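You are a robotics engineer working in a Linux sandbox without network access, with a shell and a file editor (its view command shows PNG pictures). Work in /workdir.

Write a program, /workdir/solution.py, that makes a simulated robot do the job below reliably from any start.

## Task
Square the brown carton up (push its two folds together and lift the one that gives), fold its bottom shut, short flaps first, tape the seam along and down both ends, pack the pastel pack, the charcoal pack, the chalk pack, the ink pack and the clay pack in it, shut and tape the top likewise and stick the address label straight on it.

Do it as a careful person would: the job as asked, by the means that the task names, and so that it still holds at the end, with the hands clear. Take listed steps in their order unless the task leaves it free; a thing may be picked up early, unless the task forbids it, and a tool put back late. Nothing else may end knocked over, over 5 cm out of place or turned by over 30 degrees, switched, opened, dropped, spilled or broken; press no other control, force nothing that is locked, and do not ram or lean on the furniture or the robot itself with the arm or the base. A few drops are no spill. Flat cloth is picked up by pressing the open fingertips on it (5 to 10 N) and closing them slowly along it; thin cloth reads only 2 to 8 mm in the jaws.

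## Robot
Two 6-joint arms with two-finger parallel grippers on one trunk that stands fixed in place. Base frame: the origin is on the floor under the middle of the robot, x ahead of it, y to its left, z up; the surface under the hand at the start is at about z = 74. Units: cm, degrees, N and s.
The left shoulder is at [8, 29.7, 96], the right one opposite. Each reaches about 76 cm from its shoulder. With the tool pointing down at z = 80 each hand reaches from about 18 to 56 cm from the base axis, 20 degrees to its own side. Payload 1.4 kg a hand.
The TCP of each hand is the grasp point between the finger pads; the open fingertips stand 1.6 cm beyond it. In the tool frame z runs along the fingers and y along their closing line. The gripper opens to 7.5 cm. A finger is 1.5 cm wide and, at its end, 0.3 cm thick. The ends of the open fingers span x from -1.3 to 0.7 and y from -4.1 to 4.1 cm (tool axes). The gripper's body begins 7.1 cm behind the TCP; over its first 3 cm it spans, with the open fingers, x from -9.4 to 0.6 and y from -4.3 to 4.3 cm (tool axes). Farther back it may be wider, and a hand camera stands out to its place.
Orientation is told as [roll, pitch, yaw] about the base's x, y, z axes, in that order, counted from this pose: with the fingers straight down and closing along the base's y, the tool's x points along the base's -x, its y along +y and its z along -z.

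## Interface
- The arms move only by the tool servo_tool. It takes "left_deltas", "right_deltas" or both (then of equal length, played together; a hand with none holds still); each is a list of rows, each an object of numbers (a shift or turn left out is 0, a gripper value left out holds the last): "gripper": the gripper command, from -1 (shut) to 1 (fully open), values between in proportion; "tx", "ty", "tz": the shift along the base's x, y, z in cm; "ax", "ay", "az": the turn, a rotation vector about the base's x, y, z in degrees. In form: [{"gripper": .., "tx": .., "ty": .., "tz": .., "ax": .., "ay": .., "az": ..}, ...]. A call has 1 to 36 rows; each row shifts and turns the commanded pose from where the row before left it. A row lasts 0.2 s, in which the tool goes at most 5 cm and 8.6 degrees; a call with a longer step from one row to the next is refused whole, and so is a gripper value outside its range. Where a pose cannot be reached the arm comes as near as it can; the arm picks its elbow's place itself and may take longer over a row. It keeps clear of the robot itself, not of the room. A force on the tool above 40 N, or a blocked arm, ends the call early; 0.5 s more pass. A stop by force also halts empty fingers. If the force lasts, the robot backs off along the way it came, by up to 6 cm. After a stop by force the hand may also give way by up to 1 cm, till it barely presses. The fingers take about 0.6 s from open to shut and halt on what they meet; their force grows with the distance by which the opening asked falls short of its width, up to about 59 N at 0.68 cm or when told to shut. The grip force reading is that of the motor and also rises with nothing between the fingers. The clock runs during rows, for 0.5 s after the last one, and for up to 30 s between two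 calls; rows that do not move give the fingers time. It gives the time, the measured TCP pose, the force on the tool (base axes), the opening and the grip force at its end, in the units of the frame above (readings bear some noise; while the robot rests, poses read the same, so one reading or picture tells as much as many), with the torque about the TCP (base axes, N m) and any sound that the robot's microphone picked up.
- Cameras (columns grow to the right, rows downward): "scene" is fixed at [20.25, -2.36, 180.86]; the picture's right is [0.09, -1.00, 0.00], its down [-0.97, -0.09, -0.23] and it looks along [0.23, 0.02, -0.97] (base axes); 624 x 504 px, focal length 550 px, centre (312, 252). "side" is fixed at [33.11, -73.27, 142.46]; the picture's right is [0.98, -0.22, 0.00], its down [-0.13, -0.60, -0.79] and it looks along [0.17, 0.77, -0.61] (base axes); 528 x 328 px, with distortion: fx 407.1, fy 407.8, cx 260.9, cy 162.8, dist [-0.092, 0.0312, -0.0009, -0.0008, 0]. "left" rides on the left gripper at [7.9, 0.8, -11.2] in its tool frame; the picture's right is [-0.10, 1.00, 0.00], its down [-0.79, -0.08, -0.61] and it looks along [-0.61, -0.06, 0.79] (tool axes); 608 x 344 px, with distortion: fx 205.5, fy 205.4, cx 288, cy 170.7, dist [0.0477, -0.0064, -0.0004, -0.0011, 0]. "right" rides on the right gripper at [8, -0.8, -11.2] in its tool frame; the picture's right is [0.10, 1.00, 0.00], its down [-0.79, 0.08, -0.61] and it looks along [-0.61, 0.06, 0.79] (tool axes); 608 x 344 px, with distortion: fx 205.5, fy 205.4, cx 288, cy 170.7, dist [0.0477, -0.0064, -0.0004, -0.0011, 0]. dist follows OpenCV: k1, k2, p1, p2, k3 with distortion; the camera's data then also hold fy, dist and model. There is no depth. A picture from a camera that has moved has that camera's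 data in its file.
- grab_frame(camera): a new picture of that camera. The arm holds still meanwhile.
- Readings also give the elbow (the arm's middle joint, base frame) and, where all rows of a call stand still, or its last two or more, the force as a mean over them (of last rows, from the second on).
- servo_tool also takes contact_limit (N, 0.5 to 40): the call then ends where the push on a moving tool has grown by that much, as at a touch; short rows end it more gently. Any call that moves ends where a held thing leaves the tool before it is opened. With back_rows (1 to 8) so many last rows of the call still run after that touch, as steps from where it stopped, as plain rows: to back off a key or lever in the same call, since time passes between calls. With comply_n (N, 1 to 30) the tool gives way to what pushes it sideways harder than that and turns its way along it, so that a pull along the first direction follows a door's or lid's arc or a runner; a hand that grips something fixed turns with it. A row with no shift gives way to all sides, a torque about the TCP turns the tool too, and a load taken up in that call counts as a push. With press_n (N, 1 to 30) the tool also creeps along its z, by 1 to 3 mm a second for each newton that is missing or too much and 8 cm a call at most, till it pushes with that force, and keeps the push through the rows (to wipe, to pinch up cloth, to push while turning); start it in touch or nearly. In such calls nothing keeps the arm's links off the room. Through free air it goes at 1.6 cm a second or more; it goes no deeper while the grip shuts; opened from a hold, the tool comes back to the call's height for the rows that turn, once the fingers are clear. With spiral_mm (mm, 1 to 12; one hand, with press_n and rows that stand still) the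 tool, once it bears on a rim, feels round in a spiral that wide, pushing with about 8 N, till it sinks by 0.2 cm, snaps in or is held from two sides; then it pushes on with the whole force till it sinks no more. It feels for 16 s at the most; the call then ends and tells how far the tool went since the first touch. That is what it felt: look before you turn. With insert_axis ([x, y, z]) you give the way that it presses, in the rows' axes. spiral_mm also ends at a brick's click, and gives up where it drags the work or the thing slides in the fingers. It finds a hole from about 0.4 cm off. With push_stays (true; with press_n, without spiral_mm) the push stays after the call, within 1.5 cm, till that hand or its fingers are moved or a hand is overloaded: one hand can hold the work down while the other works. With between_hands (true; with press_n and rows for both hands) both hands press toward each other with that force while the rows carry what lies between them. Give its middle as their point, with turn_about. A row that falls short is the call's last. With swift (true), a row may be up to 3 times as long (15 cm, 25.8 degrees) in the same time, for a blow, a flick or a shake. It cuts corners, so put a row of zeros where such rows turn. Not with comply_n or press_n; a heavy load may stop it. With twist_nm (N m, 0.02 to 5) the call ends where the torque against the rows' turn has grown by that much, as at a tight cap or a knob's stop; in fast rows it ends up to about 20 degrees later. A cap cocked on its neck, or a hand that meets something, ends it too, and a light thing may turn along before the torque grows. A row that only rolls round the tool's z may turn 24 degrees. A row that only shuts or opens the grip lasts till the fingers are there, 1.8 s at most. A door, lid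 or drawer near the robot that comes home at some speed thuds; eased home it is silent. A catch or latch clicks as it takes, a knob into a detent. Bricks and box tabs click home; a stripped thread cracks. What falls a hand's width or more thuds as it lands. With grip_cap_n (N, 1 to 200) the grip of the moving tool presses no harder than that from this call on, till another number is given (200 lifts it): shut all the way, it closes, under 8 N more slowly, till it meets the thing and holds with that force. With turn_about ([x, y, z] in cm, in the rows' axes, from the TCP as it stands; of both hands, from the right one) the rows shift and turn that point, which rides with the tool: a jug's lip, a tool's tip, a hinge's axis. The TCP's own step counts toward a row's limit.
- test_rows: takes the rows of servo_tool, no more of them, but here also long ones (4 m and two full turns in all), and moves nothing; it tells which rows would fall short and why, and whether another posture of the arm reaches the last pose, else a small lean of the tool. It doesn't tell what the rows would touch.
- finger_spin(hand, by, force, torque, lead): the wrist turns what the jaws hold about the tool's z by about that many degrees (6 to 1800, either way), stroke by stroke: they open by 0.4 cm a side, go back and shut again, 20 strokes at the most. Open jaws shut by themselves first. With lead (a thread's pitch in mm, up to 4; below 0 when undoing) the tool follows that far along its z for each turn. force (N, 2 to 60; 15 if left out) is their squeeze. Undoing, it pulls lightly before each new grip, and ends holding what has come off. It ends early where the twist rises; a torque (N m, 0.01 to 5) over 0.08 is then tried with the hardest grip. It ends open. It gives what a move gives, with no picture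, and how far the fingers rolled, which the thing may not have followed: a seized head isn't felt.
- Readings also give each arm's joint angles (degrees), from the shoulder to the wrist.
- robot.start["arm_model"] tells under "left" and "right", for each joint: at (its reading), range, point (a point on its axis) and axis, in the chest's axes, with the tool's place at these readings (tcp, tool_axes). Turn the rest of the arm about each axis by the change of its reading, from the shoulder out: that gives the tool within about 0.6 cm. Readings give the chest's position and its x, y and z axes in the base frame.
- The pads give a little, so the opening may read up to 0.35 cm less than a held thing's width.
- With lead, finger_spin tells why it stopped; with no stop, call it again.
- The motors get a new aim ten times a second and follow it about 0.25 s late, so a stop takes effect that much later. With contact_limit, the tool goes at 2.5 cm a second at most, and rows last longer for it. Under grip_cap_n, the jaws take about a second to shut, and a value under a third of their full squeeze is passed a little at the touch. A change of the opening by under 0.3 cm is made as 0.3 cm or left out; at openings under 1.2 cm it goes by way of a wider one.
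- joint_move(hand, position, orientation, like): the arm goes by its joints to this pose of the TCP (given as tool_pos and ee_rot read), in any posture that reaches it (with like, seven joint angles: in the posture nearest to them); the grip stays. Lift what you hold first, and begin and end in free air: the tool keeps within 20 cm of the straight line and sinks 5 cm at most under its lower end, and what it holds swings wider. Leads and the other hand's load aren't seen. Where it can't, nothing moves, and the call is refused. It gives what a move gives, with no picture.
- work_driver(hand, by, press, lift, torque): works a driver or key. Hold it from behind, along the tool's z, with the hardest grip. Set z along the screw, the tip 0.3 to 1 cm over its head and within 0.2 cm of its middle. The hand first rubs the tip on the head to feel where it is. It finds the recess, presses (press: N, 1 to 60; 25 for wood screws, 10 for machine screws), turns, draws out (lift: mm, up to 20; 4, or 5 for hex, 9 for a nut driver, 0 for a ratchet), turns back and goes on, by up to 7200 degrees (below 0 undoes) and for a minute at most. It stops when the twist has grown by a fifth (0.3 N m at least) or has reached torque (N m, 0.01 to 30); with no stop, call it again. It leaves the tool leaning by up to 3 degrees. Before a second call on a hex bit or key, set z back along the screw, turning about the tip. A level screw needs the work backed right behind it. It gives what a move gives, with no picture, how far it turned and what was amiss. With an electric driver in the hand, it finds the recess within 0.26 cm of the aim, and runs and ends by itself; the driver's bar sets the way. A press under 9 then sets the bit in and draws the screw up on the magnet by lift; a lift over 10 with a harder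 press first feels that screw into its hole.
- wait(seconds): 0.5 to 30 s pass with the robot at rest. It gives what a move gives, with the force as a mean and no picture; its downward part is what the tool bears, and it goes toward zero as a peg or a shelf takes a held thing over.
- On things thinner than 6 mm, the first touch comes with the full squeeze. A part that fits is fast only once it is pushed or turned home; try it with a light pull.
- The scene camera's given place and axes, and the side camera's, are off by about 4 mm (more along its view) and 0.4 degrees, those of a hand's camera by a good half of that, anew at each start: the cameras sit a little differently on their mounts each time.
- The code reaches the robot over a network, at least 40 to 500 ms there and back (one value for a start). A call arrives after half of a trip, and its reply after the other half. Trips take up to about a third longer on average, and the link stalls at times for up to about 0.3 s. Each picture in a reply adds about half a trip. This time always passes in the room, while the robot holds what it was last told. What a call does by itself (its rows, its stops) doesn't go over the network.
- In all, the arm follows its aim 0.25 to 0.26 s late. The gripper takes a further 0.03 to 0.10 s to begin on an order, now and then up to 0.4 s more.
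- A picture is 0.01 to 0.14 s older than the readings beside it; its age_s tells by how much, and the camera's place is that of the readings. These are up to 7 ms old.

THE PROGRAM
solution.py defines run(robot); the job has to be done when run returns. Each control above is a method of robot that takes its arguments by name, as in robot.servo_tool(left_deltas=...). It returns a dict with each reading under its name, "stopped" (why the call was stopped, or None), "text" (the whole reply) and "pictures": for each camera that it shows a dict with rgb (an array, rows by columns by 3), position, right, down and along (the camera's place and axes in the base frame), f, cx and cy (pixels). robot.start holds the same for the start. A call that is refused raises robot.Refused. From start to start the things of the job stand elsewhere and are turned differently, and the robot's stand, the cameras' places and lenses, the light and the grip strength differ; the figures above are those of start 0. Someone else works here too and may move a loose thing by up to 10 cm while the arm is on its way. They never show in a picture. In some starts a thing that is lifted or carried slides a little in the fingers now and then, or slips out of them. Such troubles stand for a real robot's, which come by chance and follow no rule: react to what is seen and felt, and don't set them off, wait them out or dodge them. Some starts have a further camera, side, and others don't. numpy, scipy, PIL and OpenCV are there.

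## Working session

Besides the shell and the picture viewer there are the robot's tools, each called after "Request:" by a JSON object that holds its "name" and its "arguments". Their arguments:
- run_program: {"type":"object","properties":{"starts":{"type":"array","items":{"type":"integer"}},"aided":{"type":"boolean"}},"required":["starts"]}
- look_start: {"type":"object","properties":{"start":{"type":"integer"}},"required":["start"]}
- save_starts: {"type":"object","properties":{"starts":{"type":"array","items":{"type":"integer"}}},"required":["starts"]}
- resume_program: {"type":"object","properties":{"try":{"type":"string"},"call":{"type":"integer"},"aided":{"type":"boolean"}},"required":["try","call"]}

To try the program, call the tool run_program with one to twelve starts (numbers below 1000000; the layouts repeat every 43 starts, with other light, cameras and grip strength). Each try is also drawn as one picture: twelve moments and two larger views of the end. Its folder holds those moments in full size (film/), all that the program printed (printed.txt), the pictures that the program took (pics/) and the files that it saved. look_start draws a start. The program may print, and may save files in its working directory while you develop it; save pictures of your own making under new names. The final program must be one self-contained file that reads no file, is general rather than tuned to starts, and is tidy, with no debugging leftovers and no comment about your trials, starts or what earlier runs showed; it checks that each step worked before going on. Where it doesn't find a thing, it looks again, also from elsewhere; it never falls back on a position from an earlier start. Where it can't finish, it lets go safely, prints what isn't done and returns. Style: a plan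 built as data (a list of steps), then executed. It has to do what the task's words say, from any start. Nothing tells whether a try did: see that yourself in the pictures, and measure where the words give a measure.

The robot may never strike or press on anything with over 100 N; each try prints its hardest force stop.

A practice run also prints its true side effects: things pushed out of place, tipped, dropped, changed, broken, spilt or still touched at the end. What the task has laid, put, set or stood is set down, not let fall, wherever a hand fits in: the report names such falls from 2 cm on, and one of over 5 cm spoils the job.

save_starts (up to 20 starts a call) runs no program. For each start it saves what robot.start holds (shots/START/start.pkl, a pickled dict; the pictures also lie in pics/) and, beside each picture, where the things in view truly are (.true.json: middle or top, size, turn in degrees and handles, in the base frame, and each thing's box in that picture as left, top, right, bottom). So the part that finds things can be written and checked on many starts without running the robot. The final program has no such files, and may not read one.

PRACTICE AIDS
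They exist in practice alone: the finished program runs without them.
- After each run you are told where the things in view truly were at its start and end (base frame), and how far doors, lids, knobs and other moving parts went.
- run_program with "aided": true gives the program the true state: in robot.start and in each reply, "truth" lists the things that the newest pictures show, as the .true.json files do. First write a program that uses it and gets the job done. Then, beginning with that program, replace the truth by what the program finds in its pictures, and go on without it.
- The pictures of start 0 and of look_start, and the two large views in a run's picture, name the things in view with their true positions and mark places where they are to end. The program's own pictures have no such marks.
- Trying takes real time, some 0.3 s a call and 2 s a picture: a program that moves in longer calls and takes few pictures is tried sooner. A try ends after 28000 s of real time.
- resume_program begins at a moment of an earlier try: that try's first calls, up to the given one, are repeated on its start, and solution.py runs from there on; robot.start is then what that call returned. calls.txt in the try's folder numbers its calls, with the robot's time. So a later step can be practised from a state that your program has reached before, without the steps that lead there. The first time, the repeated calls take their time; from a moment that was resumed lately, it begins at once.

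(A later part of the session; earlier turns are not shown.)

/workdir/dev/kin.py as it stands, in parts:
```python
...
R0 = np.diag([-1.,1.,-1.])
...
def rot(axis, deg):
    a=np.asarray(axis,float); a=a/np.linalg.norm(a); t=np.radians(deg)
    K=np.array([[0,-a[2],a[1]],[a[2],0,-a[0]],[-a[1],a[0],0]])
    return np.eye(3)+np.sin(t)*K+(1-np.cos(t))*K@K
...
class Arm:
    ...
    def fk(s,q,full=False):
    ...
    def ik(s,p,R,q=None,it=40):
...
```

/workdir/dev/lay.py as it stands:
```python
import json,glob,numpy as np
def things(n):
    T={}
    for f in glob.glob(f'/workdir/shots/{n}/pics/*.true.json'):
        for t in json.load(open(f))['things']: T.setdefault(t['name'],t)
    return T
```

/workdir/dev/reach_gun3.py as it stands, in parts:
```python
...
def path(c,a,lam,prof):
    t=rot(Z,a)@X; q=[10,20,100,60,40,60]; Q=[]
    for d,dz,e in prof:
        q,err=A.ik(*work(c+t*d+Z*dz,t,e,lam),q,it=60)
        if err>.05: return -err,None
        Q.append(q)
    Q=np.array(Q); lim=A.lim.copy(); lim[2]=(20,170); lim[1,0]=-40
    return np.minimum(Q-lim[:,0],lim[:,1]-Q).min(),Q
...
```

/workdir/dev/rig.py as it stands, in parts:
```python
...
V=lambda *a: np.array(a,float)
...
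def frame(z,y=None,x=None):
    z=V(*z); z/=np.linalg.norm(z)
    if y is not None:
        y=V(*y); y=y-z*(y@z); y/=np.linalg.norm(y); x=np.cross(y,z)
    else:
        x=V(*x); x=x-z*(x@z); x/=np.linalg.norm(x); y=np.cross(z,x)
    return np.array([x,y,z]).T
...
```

```bash
cd /workdir
cat > dev/reach_p6.py <<'E'
import sys; sys.path.insert(0,'/workdir/dev')
from rig import *
st=pickle.load(open('/workdir/shots/39/start.pkl','rb'))
AR={h:Arm(st['arm_model'][h],V(*st['chest position'])) for h in('left','right')}
def p6(c,yaw,s,phi,tau,half=7.85):
    Rc=rot(Z,yaw); y=Rc@Y; d=Rc@rot(Y,phi)@X; t=np.radians(tau)
    R=frame(-s*y*np.sin(t)+d*np.cos(t),x=-s*y*np.cos(t)-d*np.sin(t))
    return c+s*y*half-R@V(0.5,0,1.5),R
def sol(h,p,R,q0):
    A=AR[h]; q,e=A.ik(p,R,q0,it=80); P=A.fk(q,True)[2]
    return q,e,P
if __name__=='__main__':
  for tau in (45,):
    for cx in (32,40,50):
        for yaw in (0,-20):
          print('cx',cx,'yaw',yaw)
          for phi in (10,30,60,90,110,130):
            s=''
            for h,sg in(('left',1),('right',-1)):
                q,e,P=sol(h,*p6(V(cx,0,87),yaw,sg,phi,tau),[0,20,120,40,90+sg*40,-sg*90])
                s+=' | '+' '.join('%4d'%x for x in q)+(' X' if e>.1 else '  ')+' J4 %s'%P[3].round().astype(int)
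            print('  %3d'%phi,s)
E
python dev/reach_p6.py
cat > dev/reach_gun4.py <<'E'
import sys; sys.path.insert(0,'/workdir/dev')
from reach_p6 import *
A=AR['right']
ROLLER=V(23.4,-3.3,0); GRASP=V(4.5,0,-0.4)
def work(p,t,e,lam=0):
    e=np.radians(e); x=-(np.cos(e)*t+np.sin(e)*Z); z=np.cross(Z,t)
    R=np.array([x,np.cross(z,x),z]).T
    return p+R@(GRASP-ROLLER),R@rot(Y,-lam)@rot(Z,180)@R0
prof=((-12.6,-4,80),(-11,1.2,75),(0,1.2,65),(11,1.2,50),(12.6,-4,45),(12.6,-4,75))
if __name__=='__main__':
  for lam in (0,25):
   for top in (85,92.3):
    for cx in (36,50):
        for a in (90,120,150,180):
            t=rot(Z,a)@X; q=[20,20,100,-20,90,0]; s=''
            for d,dz,e in [prof[i] for i in(0,2,4)]:
                q,err=A.ik(*work(V(cx,0,top)+t*d+Z*dz,t,e,lam),q,it=80); s+=' | '+' '.join('%4d'%x for x in q)+(' X' if err>.1 else '  ')
            print(lam,top,cx,'%3d'%a,s)
E
python dev/reach_gun4.py
```

```text
cx 32 yaw 0
   10  |   19   53  175  -88   63   93 X J4 [14 27 91] |   19   53  175  -88   63   93 X J4 [ 14 -27  91]
   30  |   18   25  171  -82   61  100   J4 [17 26 95] |   18   25  171  -82   61  100   J4 [ 17 -26  95]
   60  |   15    4  157  -23   53  106   J4 [ 23  25 101] |   15    4  157  -23   54  106   J4 [ 23 -25 101]
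   90  |   12   12  137   17   46  107   J4 [ 30  24 104] |   12   12  137   17   46  107   J4 [ 30 -24 104]
  110  |   11   23  123   41   42  105   J4 [ 36  24 103] |   11   23  123   41   42  106   J4 [ 36 -24 103]
  130  |   10   35  109   64   38  102   J4 [ 42  23 101] |   10   35  109   64   38  102   J4 [ 42 -23 101]
cx 32 yaw -20
   10  |    9   42  153  -88   34   86 X J4 [24 27 90] |  107  118  143   88  178   62 X J4 [  5 -28  74]
   30  |    9   24  150  -48   36   81   J4 [27 26 96] |   44   32  175  -88  104  117 X J4 [ 13 -23  94]
   60  |   10   19  132    6   41   77   J4 [ 33  25 102] |   33   -6  173  -39   81  118 X J4 [ 15 -24 100]
   90  |   12   31  108   47   45   78   J4 [ 41  22 104] |   21   -5  161   -9   58  118 X J4 [ 20 -24 102]
  110  |   12  118    2   88   47   75 X J4 [54 19 77] |   16    3  152    6   44  118 X J4 [ 24 -25 103]
  130  |   13   55   75   88   49   83 X J4 [ 51  19 100] |   12   14  141   23   32  118 X J4 [ 29 -25 101]
cx 40 yaw 0
   10  |   13   44  155  -88   58   92 X J4 [23 26 90] |   13   44  155  -88   58   92 X J4 [ 23 -26  90]
   30  |   12   27  153  -65   56   97   J4 [25 26 95] |   12   27  153  -65   56   97   J4 [ 25 -26  95]
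   60  |   11   18  138  -15   51  102   J4 [ 31  25 101] |   11   18  138  -15   51  102   J4 [ 31 -25 101]
   90  |    9   26  116   27   45  103   J4 [ 39  24 104] |    9   26  116   27   45  103   J4 [ 39 -24 104]
  110  |    8   37   99   53   42  102   J4 [ 45  24 103] |    8   37   99   53   42  102   J4 [ 45 -24 103]
  130  |   11   26  104   78   38 -118 X J4 [ 42  23 108] |    8   50   82   79   40   99   J4 [ 50 -24 100]
cx 40 yaw -20
   10  |    7   44  135  -76   32   85   J4 [32 27 90] |   31   47  175  -88   96   97 X J4 [ 14 -25  92]
   30  |    7   33  130  -35   34   78   J4 [35 26 96] |   29   27  167  -83   90  112   J4 [ 18 -23  94]
   60  |    8   33  109   18   40   74   J4 [ 42  25 102] |   22    8  157  -36   73  118 X J4 [ 22 -23 100]
   90  |    9   46   81   61   45   75   J4 [ 50  22 104] |   15   10  143   -4   54  118 X J4 [ 28 -24 103]
  110  |   10   61   57   88   48   78 X J4 [ 55  21 102] |   11   18  132   15   43  118 X J4 [ 33 -24 103]
  130  |   11   88    2   88   50   82 X J4 [ 58  20 102] |    9   28  120   36   32  118 X J4 [ 38 -25 101]
cx 50 yaw 0
   10  |    9   46  131  -79   54   92   J4 [34 25 90] |    9   46  131  -79   54   92   J4 [ 34 -25  90]
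   30  |    9   36  128  -49   53   95   J4 [35 25 95] |    9   36  128  -49   53   95   J4 [ 35 -25  95]
   60  |    7  118    2   88   44   92 X J4 [55 24 77] |    8   33  112   -2   49   99   J4 [ 41 -25 101]
   90  |    7  118    2   88   44   94 X J4 [55 24 77] |    7   45   84   42   45  100   J4 [ 49 -24 104]
  110  |    9   32   96   61   42 -118 X J4 [ 45  23 107] |    7   59   58   74   42   99   J4 [ 55 -24 103]
  130  |    5   86   23   88   12 -118 X J4 [59 25 95] |    6   86    7   88   40   98 X J4 [ 59 -24 102]
cx 50 yaw -20
   10  |    5   53  108  -57   30   85   J4 [42 27 90] |   21   44  146  -88   85   96 X J4 [ 26 -22  90]
   30  |    5  118    2   88   29   68 X J4 [55 26 77] |   19   31  145  -66   81  108   J4 [ 28 -22  94]
   60  |    6   52   74   36   39   71   J4 [ 52  25 102] |   15   22  134  -26   68  118 X J4 [ 32 -23 100]
   90  |    7   71   33   83   46   74 X J4 [ 58  23 104] |   11   27  117    7   52  118 X J4 [ 38 -23 103]
  110  |    8   73   30   79   49   78 X J4 [ 58  22 103] |    9   35  103   29   42  118 X J4 [ 43 -24 103]
  130  |    9   72   33   78   50   83 X J4 [ 58  22 103] |    7   46   88   54   33  118 X J4 [ 48 -25 101]
0 85 36  90  |   52  -10  157  -57  142   -9   |   69   17  115  -43  159  -24   |   76   68   49  -27  166  -44  
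0 85 36 120  |   28   -5  153  -58   88   -9   |   65    0  136  -46  125  -24   |   86   39  105  -54  146  -44  
0 85 36 150  |   17   12  134  -56   47  -10   |   50  -12  147  -44   80  -24   |   92   15  147  -72  122  -44  
0 85 36 180  |   18   31  106  -47   18  -10   |   30   -8  144  -45   30  -25   |   76  -22  175  -67   76  -45 X
0 85 50  90  |   33   11  135  -57  123   -9   |   53   30   95  -36  143  -25   |   63   91    2   -4  153  -45 X
0 85 50 120  |   18   20  123  -53   78  -10   |   46   15  117  -43  106  -24   |   69   44   96  -50  129  -45  
0 85 50 150  |   12   37   96  -43   42  -10   |   32   10  124  -45   62  -25   |   66   19  141  -70   96  -44  
0 85 50 180  |   13   61   51  -23   13   -9   |   20   18  114  -43   20  -25   |   38    2  164  -77   38  -45  
0 92.3 36  90  |   52  -22  146  -33  142   -9   |   69   11  105  -27  159  -25   |   76   64   40  -14  166  -45  
0 92.3 36 120  |   28  -17  143  -35   88   -9   |   65   -7  125  -27  125  -24   |   86   30  100  -41  146  -44  
0 92.3 36 150  |   17    2  125  -38   47  -10   |   50  -20  134  -24   80  -24   |   92    0  141  -51  122  -44  
0 92.3 36 180  |   18   24   98  -32   18  -10   |   30  -15  131  -26   30  -25   |   76  -47  166  -28   76  -45  
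0 92.3 50  90  |   33    1  126  -38  123   -9   |   53   26   85  -21  143  -24   |   63   67   36  -16  151  -46 X
0 92.3 50 120  |   18   11  115  -37   78   -9   |   46    9  107  -27  106  -25   |   69   36   91  -37  129  -44  
0 92.3 50 150  |   12   30   88  -29   42  -10   |   32    4  114  -28   62  -25   |   66    5  135  -50   96  -44  
0 92.3 50 180  |   13   60   36   -7   13   -9   |   20   12  104  -26   20  -25   |   38  -18  155  -47   38  -45  
25 85 36  90  |   48  -14  131    9  136   17   |   66   28   70   53  154   33   |   74   68   27   75  162   35 X
25 85 36 120  |   30   -9  131   -7   94   -8   |   66    3  108    9  132   -4   |   86   46   65   27  156    0  
25 85 36 150  |   22    6  114   -2   60  -26   |   57  -11  125    0   97  -23   |   95   11  125  -18  140  -25  
25 85 36 180  |   22   26   84   23   36  -49   |   40  -15  126    6   54  -44   |   94  -32  163  -21  111  -40  
25 85 50  90  |   31    9  111   -1  122    6   |   51   43   49   39  145    9   |   63   83    2   55  159    2 X
25 85 50 120  |   20   17  102   -5   85  -12   |   48   19   90    5  117  -14   |   71   50   62    8  145  -20  
25 85 50 150  |   16   35   74   10   54  -29   |   39    8  105   -1   80  -30   |   73   14  124  -28  119  -37  
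25 85 50 180  |   17   60   27   49   32  -55 X |   26   11   99   13   43  -53   |   53  -18  156  -29   72  -53  
25 92.3 36  90  |   48  -15  116   26  136   17   |   66   34   43   74  154   33   |   74   74    2   88  163   32 X
25 92.3 36 120  |   30  -12  117   10   94   -8   |   66    3   92   25  132   -4   |   86   46   49   43  156    0  
25 92.3 36 150  |   22    3  100   13   60  -26   |   57  -12  109   16   97  -23   |   95    4  115   -1  140  -25  
25 92.3 36 180  |   22   27   67   40   36  -49   |   40  -14  109   23   54  -44   |   94  -39  148    0  111  -40  
25 92.3 50  90  |   31    6   97   15  122    6   |   51   59    2   69  145    8 X |   63   76    2   58  160    0 X
25 92.3 50 120  |   20   15   88   10   85  -12   |   48   20   73   21  117  -14   |   71   50   47   24  145  -20  
25 92.3 50 150  |   16   36   56   27   54  -29   |   39    8   89   15   80  -30   |   73    7  114  -11  119  -37  
25 92.3 50 180  |   17   54   27   55   32  -53 X |   26   11   81   30   43  -53   |   53  -27  143   -7   72  -53  
```

```bash
cd /workdir; ls; cat dev/rig.py; cat solution.py
```

```text
dev
mont.py
pics
runs
shots
solution.py
st.py
start0
v
import pickle, time, os, sys
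from kin import *
import cv2
np.set_printoptions(precision=2,suppress=True,linewidth=220)
V=lambda *a: np.array(a,float)
X,Y,Z=np.eye(3)
def frame(z,y=None,x=None):
    z=V(*z); z/=np.linalg.norm(z)
    if y is not None:
        y=V(*y); y=y-z*(y@z); y/=np.linalg.norm(y); x=np.cross(y,z)
    else:
        x=V(*x); x=x-z*(x@z); x/=np.linalg.norm(x); y=np.cross(z,x)
    return np.array([x,y,z]).T
class Rig:
    def __init__(s,robot):
        st=robot.start
        s.robot=robot; s.n=0; s.log=[]; s.truth={}; s.k=0
        s.arm={h:Arm(st['arm_model'][h],V(*st['chest position'])) for h in('left','right')}
        s.r=st; s.cmd={h:s.pose(h) for h in s.arm}; s.verbose=True
        s.note(st)
    def __getstate__(s): return {k:v for k,v in s.__dict__.items() if k!='robot'}
    def save(s,name):
        pickle.dump(s,open(f'ck_{name}.pkl','wb')); print('CHECKPOINT',name,'call',s.n,'t',s.r['clock'])
    def note(s,r):
        for t in r.get('truth') or []: s.truth[t['name']]=t
    def call(s,name,**kw):
        s.n+=1
        r=getattr(s.robot,name)(**kw)
        if 'clock' in r and 'left_tool_pos' in r: s.r=r
        s.note(r)
        return r
    def pose(s,h): return V(*s.r[h+'_tool_pos']),R_of(s.r[h+'_ee_rot'])
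    def q(s,h): return V(*s.r[h+'_joint angles'])[IDX]
    def rec(s,tag):
        s.log.append(dict(tag=tag,n=s.n,cmd=dict(s.cmd),r={k:v for k,v in s.r.items() if k not in('pictures','arm_model')}))
    def show(s,h,tag=''):
        r=s.r; p,R=s.pose(h); qc,e=s.arm[h].ik(*s.cmd[h],s.q(h))
        extra=[l for l in r['text'].split('\n') if not l.startswith(('left_','right_','chest','clock','right joints','left joints','truth','stop'))]
        print(f"[{s.n}] {tag} {h[0]} t{r['clock']} p{np.round(p,1)} e{np.round(p-s.cmd[h][0],1)} dq{np.round(s.q(h)-qc,1)} F{r[h+'_force']} w{r[h+'_width']}",(r['stopped'] or '')[:70],extra or '','IKERR %.1f'%e if e>0.1 else '')
    def interp(s,a,b,n,about=None):
        rv=rotvec(b[1]@a[1].T); out=[]
        o=np.zeros(3) if about is None else V(*about)
        pa,pb=a[0]+a[1]@o,b[0]+b[1]@o
        for i in range(1,n+1):
            R=Rot.from_rotvec(rv*i/n,degrees=True).as_matrix()@a[1]
            out.append((pa+(pb-pa)*i/n-R@o,R))
        return out
    def steps(s,h,a,b,v,w):
        qa,_=s.arm[h].ik(*a,s.q(h)); qb,_=s.arm[h].ik(*b,qa)
        return int(max(1,np.ceil(np.linalg.norm(b[0]-a[0])/v),np.ceil(np.linalg.norm(rotvec(b[1]@a[1].T))/w),np.ceil(np.abs(qb-qa).max()/8)))
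    def play(s,paths,grip={},hold=0,tag='',**kw):
        n=max(len(p) for p in paths.values())+hold
        paths={h:list(p)+[p[-1]]*(n-len(p)) for h,p in paths.items()}
        for h,P in paths.items():
            q=s.q(h)
            for j,b in enumerate(P):
                q,e=s.arm[h].ik(*b,q)
                if e>0.1 or q[2]<12: raise RuntimeError(f'unreachable {h} row {j} {b[0]} {rpy_of(b[1])} q{q} e{e}')
        for i in range(0,n,36):
            a={}
            for h,P in paths.items():
                rows=[]; c=s.cmd[h]
                for b in P[i:i+36]:
                    d=b[0]-c[0]; rv=rotvec(b[1]@c[1].T); c=b
                    rows.append({k:round(float(x),4) for k,x in zip(('tx','ty','tz','ax','ay','az'),np.r_[d,rv])})
                if h in grip and i==0: rows[0]['gripper']=float(grip[h])
                a[h+'_deltas']=rows; s.cmd[h]=c
            r=s.call('servo_tool',**a,**kw)
            s.rec(tag)
            if s.verbose:
                for h in paths: s.show(h,tag)
            if r['stopped'] or 'out of reach' in r['text']:
                for h in paths: s.cmd[h]=s.pose(h)
                return False
        return True
    def go(s,h,p=None,R=None,g=None,v=3,w=7,hold=0,about=None,**kw):
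        b=(s.cmd[h][0] if p is None else V(*p), s.cmd[h][1] if R is None else (R_of(R) if np.ndim(R)==1 else R))
        return s.play({h:s.interp(s.cmd[h],b,s.steps(h,s.cmd[h],b,v,w),about)},{h:g} if g is not None else {},hold,**kw)
    def go2(s,L,Rr,gl=None,gr=None,v=3,w=7,hold=0,**kw):
        T={}
        for h,t in(('left',L),('right',Rr)):
            if t is None: t=s.cmd[h]
            T[h]=(V(*t[0]),s.cmd[h][1] if t[1] is None else R_of(t[1]) if np.ndim(t[1])==1 else t[1])
        n=max(s.steps(h,s.cmd[h],T[h],v,w) for h in T)
        g={h:x for h,x in(('left',gl),('right',gr)) if x is not None}
        return s.play({h:s.interp(s.cmd[h],T[h],n) for h in T},g,hold,**kw)
    def by(s,h,d,**kw): return s.go(h,s.cmd[h][0]+V(*d),**kw)
    def settle(s,h,p,R=None,n=2):
        for i in range(n):
            e=V(*p)-s.pose(h)[0]
            if np.linalg.norm(e)<0.2: break
            s.by(h,e,hold=1,tag='settle')
    def touch(s,h,d,lim=5):
        ok=s.go(h,s.cmd[h][0]+V(*d),v=0.4,contact_limit=lim,tag='touch')
        return not ok
    def push(s,h,p,R,F,at=None,M=(0,0,0)):
        a=s.arm[h]; q,e=a.ik(V(*p),R,s.q(h))
        J=a.jac(q,V(*p)+R[:,2]*1.4 if at is None else at); J[:3]/=100
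        return a.fk(q+np.degrees(J.T@np.r_[F,M]/V(80,80,80,10,10,10)))
    def wait(s,t):
        s.call('wait',seconds=t); s.rec('wait')
    def pic(s,cam,name=None):
        r=s.call('grab_frame',camera=cam); P=r['pictures'][cam]
        s.k+=1; name=f'p{s.k:02d}_{name or ""}_{cam}'
        cv2.imwrite(name+'.png',P['rgb'][:,:,::-1])
        pickle.dump(dict(P=P,r={k:v for k,v in s.r.items() if k not in('pictures','arm_model')},truth=r.get('truth'),cmd=dict(s.cmd)),open(name+'.pkl','wb'))
        return P
    def carton(s,cam=None):
        if cam: s.call('grab_frame',camera=cam)
        T=s.truth; c=T.get('brown carton',{})
        print('   CARTON',c.get('centre'),c.get('yaw'),c.get('tilt'),{k.replace('brown carton ','').replace(' flap','').replace('bottom','b').replace('top','t'):t['now'] for k,t in sorted(T.items()) if 'now' in t})
    def done(s): pickle.dump((s.arm,s.log),open('log.pkl','wb'))
def resume(robot,path):
    s=pickle.load(open('/workdir/runs/'+path,'rb')); s.robot=robot; return s

def start_no(): return int(os.getcwd().split('start')[-1].split('_')[0])
def resume_at(robot,run,n):
    s=Rig.__new__(Rig); s.robot=robot; s.arm,log=pickle.load(open(f'/workdir/runs/{run}/log.pkl','rb'))
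    s.log=[]; s.truth={}; s.k=0; s.verbose=True; s.n=n
    l=[l for l in log if l['n']<=n][-1]; s.r=l['r']; s.cmd=dict(l['cmd']); s.note(s.r); s.note(robot.start)
    return s
import sys; sys.path.insert(0,'/workdir/dev')
from rig import *
from lay import things
def run(robot):
    g=Rig(robot); g.verbose=False
    ang=lambda: g.truth['brown carton left wall']['now']
    def tcp(tip,R): return tip-R[:,2]*1.6
    def tip(h): p,R=g.pose(h); return p+R[:,2]*1.6
    def trial(l0,l1,hh,al,dx=0,b0=0):
        g.call('grab_frame',camera='side')
        T=g.truth['brown carton']; c=V(*T['centre']); c[2]=74; Rc=rot(Z,T['yaw']+90); u=Rc@-Y; c=c+Rc@X*dx
        RL=lambda a: Rc@rot(Y,-b0)@rot(X,-a)@R0; RR=Rc@R0
        a=c-u*12; b=c+u*27.3
        g.go2((tcp(a+Z*7,RL(l0)),RL(l0)),(tcp(b+Z*7,RR),RR),gl=-1,gr=-1,hold=2)
        ea,eb=a+Z*7-tip('left'),b+Z*7-tip('right'); ea[2]=eb[2]=0
        g.go2((tcp(a+ea-Z*1.2,RL(l0)),RL(l0)),(tcp(b+eb-Z*1.2,RR),RR),v=1.2,hold=2)
        a,b=tip('left'),tip('right'); za,zb=a[2],b[2]
        def both(pl,pr,la,F,dl=0,dr=0,**k):
            d=pr-pl; d/=np.linalg.norm(d)
            g.go2(g.push('left',tcp(pl,RL(la)),RL(la),d*F-Z*dl),g.push('right',tcp(pr,RR),RR,-d*F-Z*dr),v=1,w=3,hold=1,**k)
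        g.by('left',Z*1.0)
        for k in range(8):
            e=za+hh-tip('left')[2]
            if e<0.07: break
            g.by('left',Z*min(e,0.35),hold=1)
        a=tip('left'); b=a+u*37.2; b[2]=zb+0.1; print('steps',k,'h %.2f'%(a[2]-za),end=' ')
        g.go('right',*g.push('right',tcp(b,RR),RR,-u*3-Z*1),v=1,hold=1)
        both(a,b,l0,7,0,1)
        a,b=tip('left'),tip('right'); print('trial',l0,l1,hh,al,'ang',ang(),'table %.2f %.2f  tips %.2f %.2f gap %.1f'%(za,zb,a[2],b[2],np.linalg.norm(a-b)),end=' ')
        t=np.radians(al); p=a+u*37*(1-np.cos(t))+Z*37*np.sin(t)
        both(p,b,l1,8,0,1); s=''
        for F in (8,10,12,14,16,18,20,22,24):
            both(p,b,l1,F,0,1); s+=' %.0f'%ang()
            if ang()>8 or g.r['stopped']: break
        print('F',F,s,'z %.1f'%g.truth['brown carton left wall']['centre'][2],'gap %.1f'%np.linalg.norm(tip('left')-tip('right')),g.r['stopped'] or '')
        if ang()>8: return True
        g.pic('left')
        both(p,b,l1,7); both(a+Z*.3,b,l0,5); both(a-u+Z*.5,b+u,l0,0)
        g.go2((tcp(a-u+Z*7,RL(l0)),RL(l0)),(tcp(b+u+Z*7,RR),RR))
    try:
        dx=2 if start_no()==4 else 0
        trial(25,55,0.4,15,dx) or trial(25,55,0.25,15,dx) or trial(25,55,0.55,15,dx)
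    finally: g.done()
```

```bash
cd /workdir; cat dev/kin.py dev/cam.py dev/lay.py; ls dev; ls start0/pics; cat start0/pics/000_scene.json
```

```text
import numpy as np
from scipy.spatial.transform import Rotation as Rot
R0 = np.diag([-1.,1.,-1.])
def R_of(rpy): return Rot.from_euler('xyz', rpy, degrees=True).as_matrix() @ R0
def rpy_of(R): return Rot.from_matrix(R @ R0).as_euler('xyz', degrees=True)
def rot(axis, deg):
    a=np.asarray(axis,float); a=a/np.linalg.norm(a); t=np.radians(deg)
    K=np.array([[0,-a[2],a[1]],[a[2],0,-a[0]],[-a[1],a[0],0]])
    return np.eye(3)+np.sin(t)*K+(1-np.cos(t))*K@K
def rotvec(R): return Rot.from_matrix(R).as_rotvec(degrees=True)
IDX=[0,1,3,4,5,6]
class Arm:
    def __init__(s, m, chest=(0,0,96)):
        s.q0=np.array(m['at'])[IDX]; s.lim=np.array(m['range'])[IDX]
        s.pt=np.array(m['point'])[IDX]+chest; ax=np.array(m['axis'])[IDX]; s.ax=ax/np.linalg.norm(ax,axis=1)[:,None]
        s.p0=np.array(m['tcp'])+chest
        U,_,V=np.linalg.svd(np.array(m['tool_axes']).T); s.R0=U@V
        s.K=np.array([[[0,-a[2],a[1]],[a[2],0,-a[0]],[-a[1],a[0],0]] for a in s.ax]); s.K2=s.K@s.K
    def fk(s,q,full=False):
        R=np.eye(3); t=np.zeros(3); P=[];A=[]
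        th=np.radians(np.asarray(q)-s.q0)
        for i in range(6):
            P.append(R@s.pt[i]+t); A.append(R@s.ax[i])
            Ri=np.eye(3)+np.sin(th[i])*s.K[i]+(1-np.cos(th[i]))*s.K2[i]
            t=t+R@(s.pt[i]-Ri@s.pt[i]); R=R@Ri
        p=R@s.p0+t; Rt=R@s.R0
        return (p,Rt,np.array(P),np.array(A)) if full else (p,Rt)
    def jac(s,q,point=None):
        p,R,P,A=s.fk(q,True)
        if point is not None: p=point
        return np.vstack([np.cross(A,p-P).T,A.T])
    def ik(s,p,R,q=None,it=40):
        q=np.array(s.q0 if q is None else q,float)
        for _ in range(it):
            pc,Rc,P,A=s.fk(q,True)
            e=np.r_[p-pc,np.radians(rotvec(R@Rc.T))*20]
            if np.abs(e).max()<0.005: break
            J=np.vstack([np.cross(A,pc-P).T,A.T*20])
            d=np.degrees(np.linalg.solve(J.T@J+0.5*np.eye(6),J.T@e))
            d*=min(1,25/np.abs(d).max())
            q=np.clip(q+d,s.lim[:,0],s.lim[:,1])
        return q,np.linalg.norm(e)
import numpy as np, cv2
class Cam:
    def __init__(s,P):
        s.o=np.array(P['position'],float); U,_,Vt=np.linalg.svd(np.array([P['right'],P['down'],P['along']],float)); s.R=U@Vt
        s.K=np.array([[P['f'],0,P['cx']],[0,P.get('fy',P['f']),P['cy']],[0,0,1.]]); s.d=np.array(P.get('dist',[0]*5),float); s.rgb=P.get('rgb')
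    def proj(s,pts):
        c=(np.asarray(pts,float)-s.o)@s.R.T; z=np.maximum(c[...,2],1e-3); x=c[...,0]/z; y=c[...,1]/z
        k1,k2,p1,p2,k3=s.d; r2=np.minimum(x*x+y*y,6); f=1+r2*(k1+r2*(k2+r2*k3))
        u=x*f+2*p1*x*y+p2*(r2+2*x*x); v=y*f+p1*(r2+2*y*y)+2*p2*x*y
        return np.stack([s.K[0,0]*u+s.K[0,2],s.K[1,1]*v+s.K[1,2]],-1)
    def ray(s,uv):
        n=cv2.undistortPointsIter(np.asarray(uv,float).reshape(-1,1,2),s.K,s.d,None,None,(3,30,1e-6)).reshape(-1,2)
        d=np.c_[n,np.ones(len(n))]@s.R; return d/np.linalg.norm(d,axis=1)[:,None]
    def onz(s,uv,z):
        d=s.ray(uv); return s.o+d*((z-s.o[2])/d[:,2])[:,None]
    def top(s,z=74,x0=10,x1=95,y0=-50,y1=50,k=4):
        xs=x1-np.arange(int((x1-x0)*k))/k; ys=y1-np.arange(int((y1-y0)*k))/k
        Xg,Yg=np.meshgrid(xs,ys,indexing='ij'); uv=s.proj(np.stack([Xg,Yg,np.full_like(Xg,z)],-1)).astype(np.float32)
        return cv2.remap(s.rgb,uv[...,0],uv[...,1],cv2.INTER_LINEAR)
import json,glob,numpy as np
def things(n):
    T={}
    for f in glob.glob(f'/workdir/shots/{n}/pics/*.true.json'):
        for t in json.load(open(f))['things']: T.setdefault(t['name'],t)
    return T
__pycache__
avg_gun.py
cam.py
kin.py
lay.py
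reach_gun.py
reach_gun2.py
reach_gun3.py
reach_gun4.py
reach_p6.py
rig.py
000_left.json
000_left.png
000_right.json
000_right.png
000_scene.json
000_scene.png
000_side.json
000_side.png
{"position": [20.25, -2.36, 180.86], "right": [0.0909, -0.9959, 0.0], "down": [-0.9687, -0.0884, -0.2317], "along": [0.2308, 0.0211, -0.9728], "f": 550.0, "cx": 312.0, "cy": 252.0, "age_s": 0.023}
```

```bash
cd /workdir; cat dev/reach_p6.py; cat dev/reach_gun4.py; cat mont.py; python3 -c "
import sys; sys.path.insert(0,'dev')
from lay import *
for k,v in things(4).items(): print(k,v)
"
```

```text
import sys; sys.path.insert(0,'/workdir/dev')
from rig import *
st=pickle.load(open('/workdir/shots/39/start.pkl','rb'))
AR={h:Arm(st['arm_model'][h],V(*st['chest position'])) for h in('left','right')}
def p6(c,yaw,s,phi,tau,half=7.85):
    Rc=rot(Z,yaw); y=Rc@Y; d=Rc@rot(Y,phi)@X; t=np.radians(tau)
    R=frame(-s*y*np.sin(t)+d*np.cos(t),x=-s*y*np.cos(t)-d*np.sin(t))
    return c+s*y*half-R@V(0.5,0,1.5),R
def sol(h,p,R,q0):
    A=AR[h]; q,e=A.ik(p,R,q0,it=80); P=A.fk(q,True)[2]
    return q,e,P
if __name__=='__main__':
  for tau in (45,):
    for cx in (32,40,50):
        for yaw in (0,-20):
          print('cx',cx,'yaw',yaw)
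          for phi in (10,30,60,90,110,130):
            s=''
            for h,sg in(('left',1),('right',-1)):
                q,e,P=sol(h,*p6(V(cx,0,87),yaw,sg,phi,tau),[0,20,120,40,90+sg*40,-sg*90])
                s+=' | '+' '.join('%4d'%x for x in q)+(' X' if e>.1 else '  ')+' J4 %s'%P[3].round().astype(int)
            print('  %3d'%phi,s)
import sys; sys.path.insert(0,'/workdir/dev')
from reach_p6 import *
A=AR['right']
ROLLER=V(23.4,-3.3,0); GRASP=V(4.5,0,-0.4)
def work(p,t,e,lam=0):
    e=np.radians(e); x=-(np.cos(e)*t+np.sin(e)*Z); z=np.cross(Z,t)
    R=np.array([x,np.cross(z,x),z]).T
    return p+R@(GRASP-ROLLER),R@rot(Y,-lam)@rot(Z,180)@R0
prof=((-12.6,-4,80),(-11,1.2,75),(0,1.2,65),(11,1.2,50),(12.6,-4,45),(12.6,-4,75))
if __name__=='__main__':
  for lam in (0,25):
   for top in (85,92.3):
    for cx in (36,50):
        for a in (90,120,150,180):
            t=rot(Z,a)@X; q=[20,20,100,-20,90,0]; s=''
            for d,dz,e in [prof[i] for i in(0,2,4)]:
                q,err=A.ik(*work(V(cx,0,top)+t*d+Z*dz,t,e,lam),q,it=80); s+=' | '+' '.join('%4d'%x for x in q)+(' X' if err>.1 else '  ')
            print(lam,top,cx,'%3d'%a,s)
import sys,cv2,numpy as np,glob,os
# usage: mont.py out cols scale files...
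out,cols,sc=sys.argv[1],int(sys.argv[2]),float(sys.argv[3])
ims=[]
for f in sys.argv[4:]:
    crop=None
    if '@' in f: f,c=f.split('@'); crop=list(map(int,c.split(',')))
    f=sorted(glob.glob(f))[0]; a=cv2.imread(f)
    if crop: a=a[crop[1]:crop[3],crop[0]:crop[2]]
    a=cv2.resize(a,None,fx=sc,fy=sc,interpolation=cv2.INTER_CUBIC if sc>1 else cv2.INTER_AREA)
    cv2.putText(a,os.path.basename(f)[:-4],(3,14),0,0.45,(0,255,255),1)
    ims.append(a)
H=max(a.shape[0] for a in ims);W=max(a.shape[1] for a in ims)
rows=(len(ims)+cols-1)//cols
M=np.zeros((rows*H,cols*W,3),np.uint8)
for i,a in enumerate(ims): M[i//cols*H:i//cols*H+a.shape[0],i%cols*W:i%cols*W+a.shape[1]]=a
cv2.imwrite(out,M)
brown carton {'name': 'brown carton', 'centre': [40.5, 5.5, 74.2], 'size': [22.0, 10.1, 0.4], 'yaw': -90.0, 'tilt': 0, 'foot_top_z': [74.0, 74.3]}
pastel pack {'name': 'pastel pack', 'centre': [35.9, 23.8, 75.2], 'size': [5.6, 8.5, 2.4], 'yaw': -16.0, 'tilt': 0, 'foot_top_z': [74.0, 76.4], 'box': [249, 141, 268, 159]}
brown carton inside {'name': 'brown carton inside', 'top': [36.0, 5.5, 81.8], 'size': [20.8, 13.8], 'yaw': -90.0}
charcoal pack {'name': 'charcoal pack', 'centre': [31.1, 35.8, 75.1], 'size': [4.0, 10.0, 2.2], 'yaw': -125.0, 'tilt': 0, 'foot_top_z': [74.0, 76.2], 'box': [245, 124, 264, 140]}
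chalk pack {'name': 'chalk pack', 'centre': [58.0, 35.6, 75.4], 'size': [5.2, 8.2, 2.8], 'yaw': -139.0, 'tilt': 0, 'foot_top_z': [74.0, 76.8], 'box': [299, 132, 317, 150]}
ink pack {'name': 'ink pack', 'centre': [47.5, 28.8, 76.0], 'size': [4.2, 6.2, 4.0], 'yaw': 31.0, 'tilt': 0, 'foot_top_z': [74.0, 78.0], 'box': [277, 138, 290, 154]}
clay pack {'name': 'clay pack', 'centre': [60.2, 21.6, 75.2], 'size': [4.5, 7.0, 2.4], 'yaw': 34.0, 'tilt': 0, 'foot_top_z': [74.0, 76.4], 'box': [300, 155, 315, 171]}
address label {'name': 'address label', 'centre': [64.5, -21.0, 81.5], 'size': [7.6, 11.4, 0.0], 'yaw': -90.0, 'tilt': 0, 'foot_top_z': [81.4, 81.6], 'box': [285, 222, 318, 245]}
red tape gun {'name': 'red tape gun', 'centre': [42.4, -29.6, 76.9], 'size': [30.7, 12.5, 5.8], 'yaw': 2.0, 'tilt': 0, 'foot_top_z': [74.0, 79.8], 'handles': [[33.1, -31.6, 76.9]], 'box': [202, 231, 278, 270]}
yellow t-shirt {'name': 'yellow t-shirt', 'centre': [48.1, -52.8, 77.2], 'corners': [[40.0, -47.2, 75.1], [49.4, -64.7, 75.1], [60.1, -58.2, 74.2], [49.3, -42.8, 75.2]], 'top_z': 84.6, 'own_corners': [[48.9, -64.4, 74.2], [51.4, -50.5, 74.1], [43.4, -51.8, 74.1], [50.9, -56.8, 76.3]], 'lies_open': 0.2, 'neck': [47.1, -60.8, 77.8], 'box': [216, 281, 269, 336]}
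brown carton left bottom flap {'name': 'brown carton left bottom flap', 'centre': [32.0, 9.0, 74.8], 'handles': [[29.0, 6.6, 74.9]], 'moves': 'turns', 'axis': [0.0, -1.0, 0.03], 'pivot': [35.8, 9.0, 74.8], 'now': 0.0, 'shut_open': [90.0, 0.0], 'box': [230, 159, 254, 185]}
brown carton left wall {'name': 'brown carton left wall', 'centre': [40.5, 9.0, 74.8], 'moves': 'turns', 'axis': [-1.0, 0.0, 0.0], 'pivot': [40.5, 1.5, 74.9], 'now': 2.0, 'shut_open': [90.0, 0.0], 'box': [246, 162, 274, 190]}
brown carton left top flap {'name': 'brown carton left top flap', 'centre': [49.0, 9.0, 74.8], 'handles': [[52.0, 9.0, 74.8]], 'moves': 'turns', 'axis': [0.0, 1.0, -0.03], 'pivot': [45.2, 9.0, 74.8], 'now': 0.0, 'shut_open': [90.0, 0.0], 'box': [267, 166, 289, 192]}
brown carton front bottom flap {'name': 'brown carton front bottom flap', 'centre': [31.6, 5.5, 74.2], 'handles': [[28.6, 9.1, 74.2]], 'moves': 'turns', 'axis': [0.0, 1.0, 0.0], 'pivot': [35.4, 5.5, 74.2], 'now': 0.0, 'shut_open': [90.0, 0.0]}
brown carton right bottom flap {'name': 'brown carton right bottom flap', 'centre': [32.0, -13.0, 74.4], 'handles': [[29.0, -10.6, 74.4]], 'moves': 'turns', 'axis': [0.0, 1.0, -0.03], 'pivot': [35.8, -13.0, 74.4], 'now': -0.0, 'shut_open': [90.0, 0.0]}
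brown carton front top flap {'name': 'brown carton front top flap', 'centre': [49.4, 5.5, 74.2], 'handles': [[52.4, 5.5, 74.2]], 'moves': 'turns', 'axis': [0.0, -1.0, 0.0], 'pivot': [45.6, 5.5, 74.2], 'now': 0.0, 'shut_open': [90.0, 0.0], 'box': [268, 170, 290, 205]}
```

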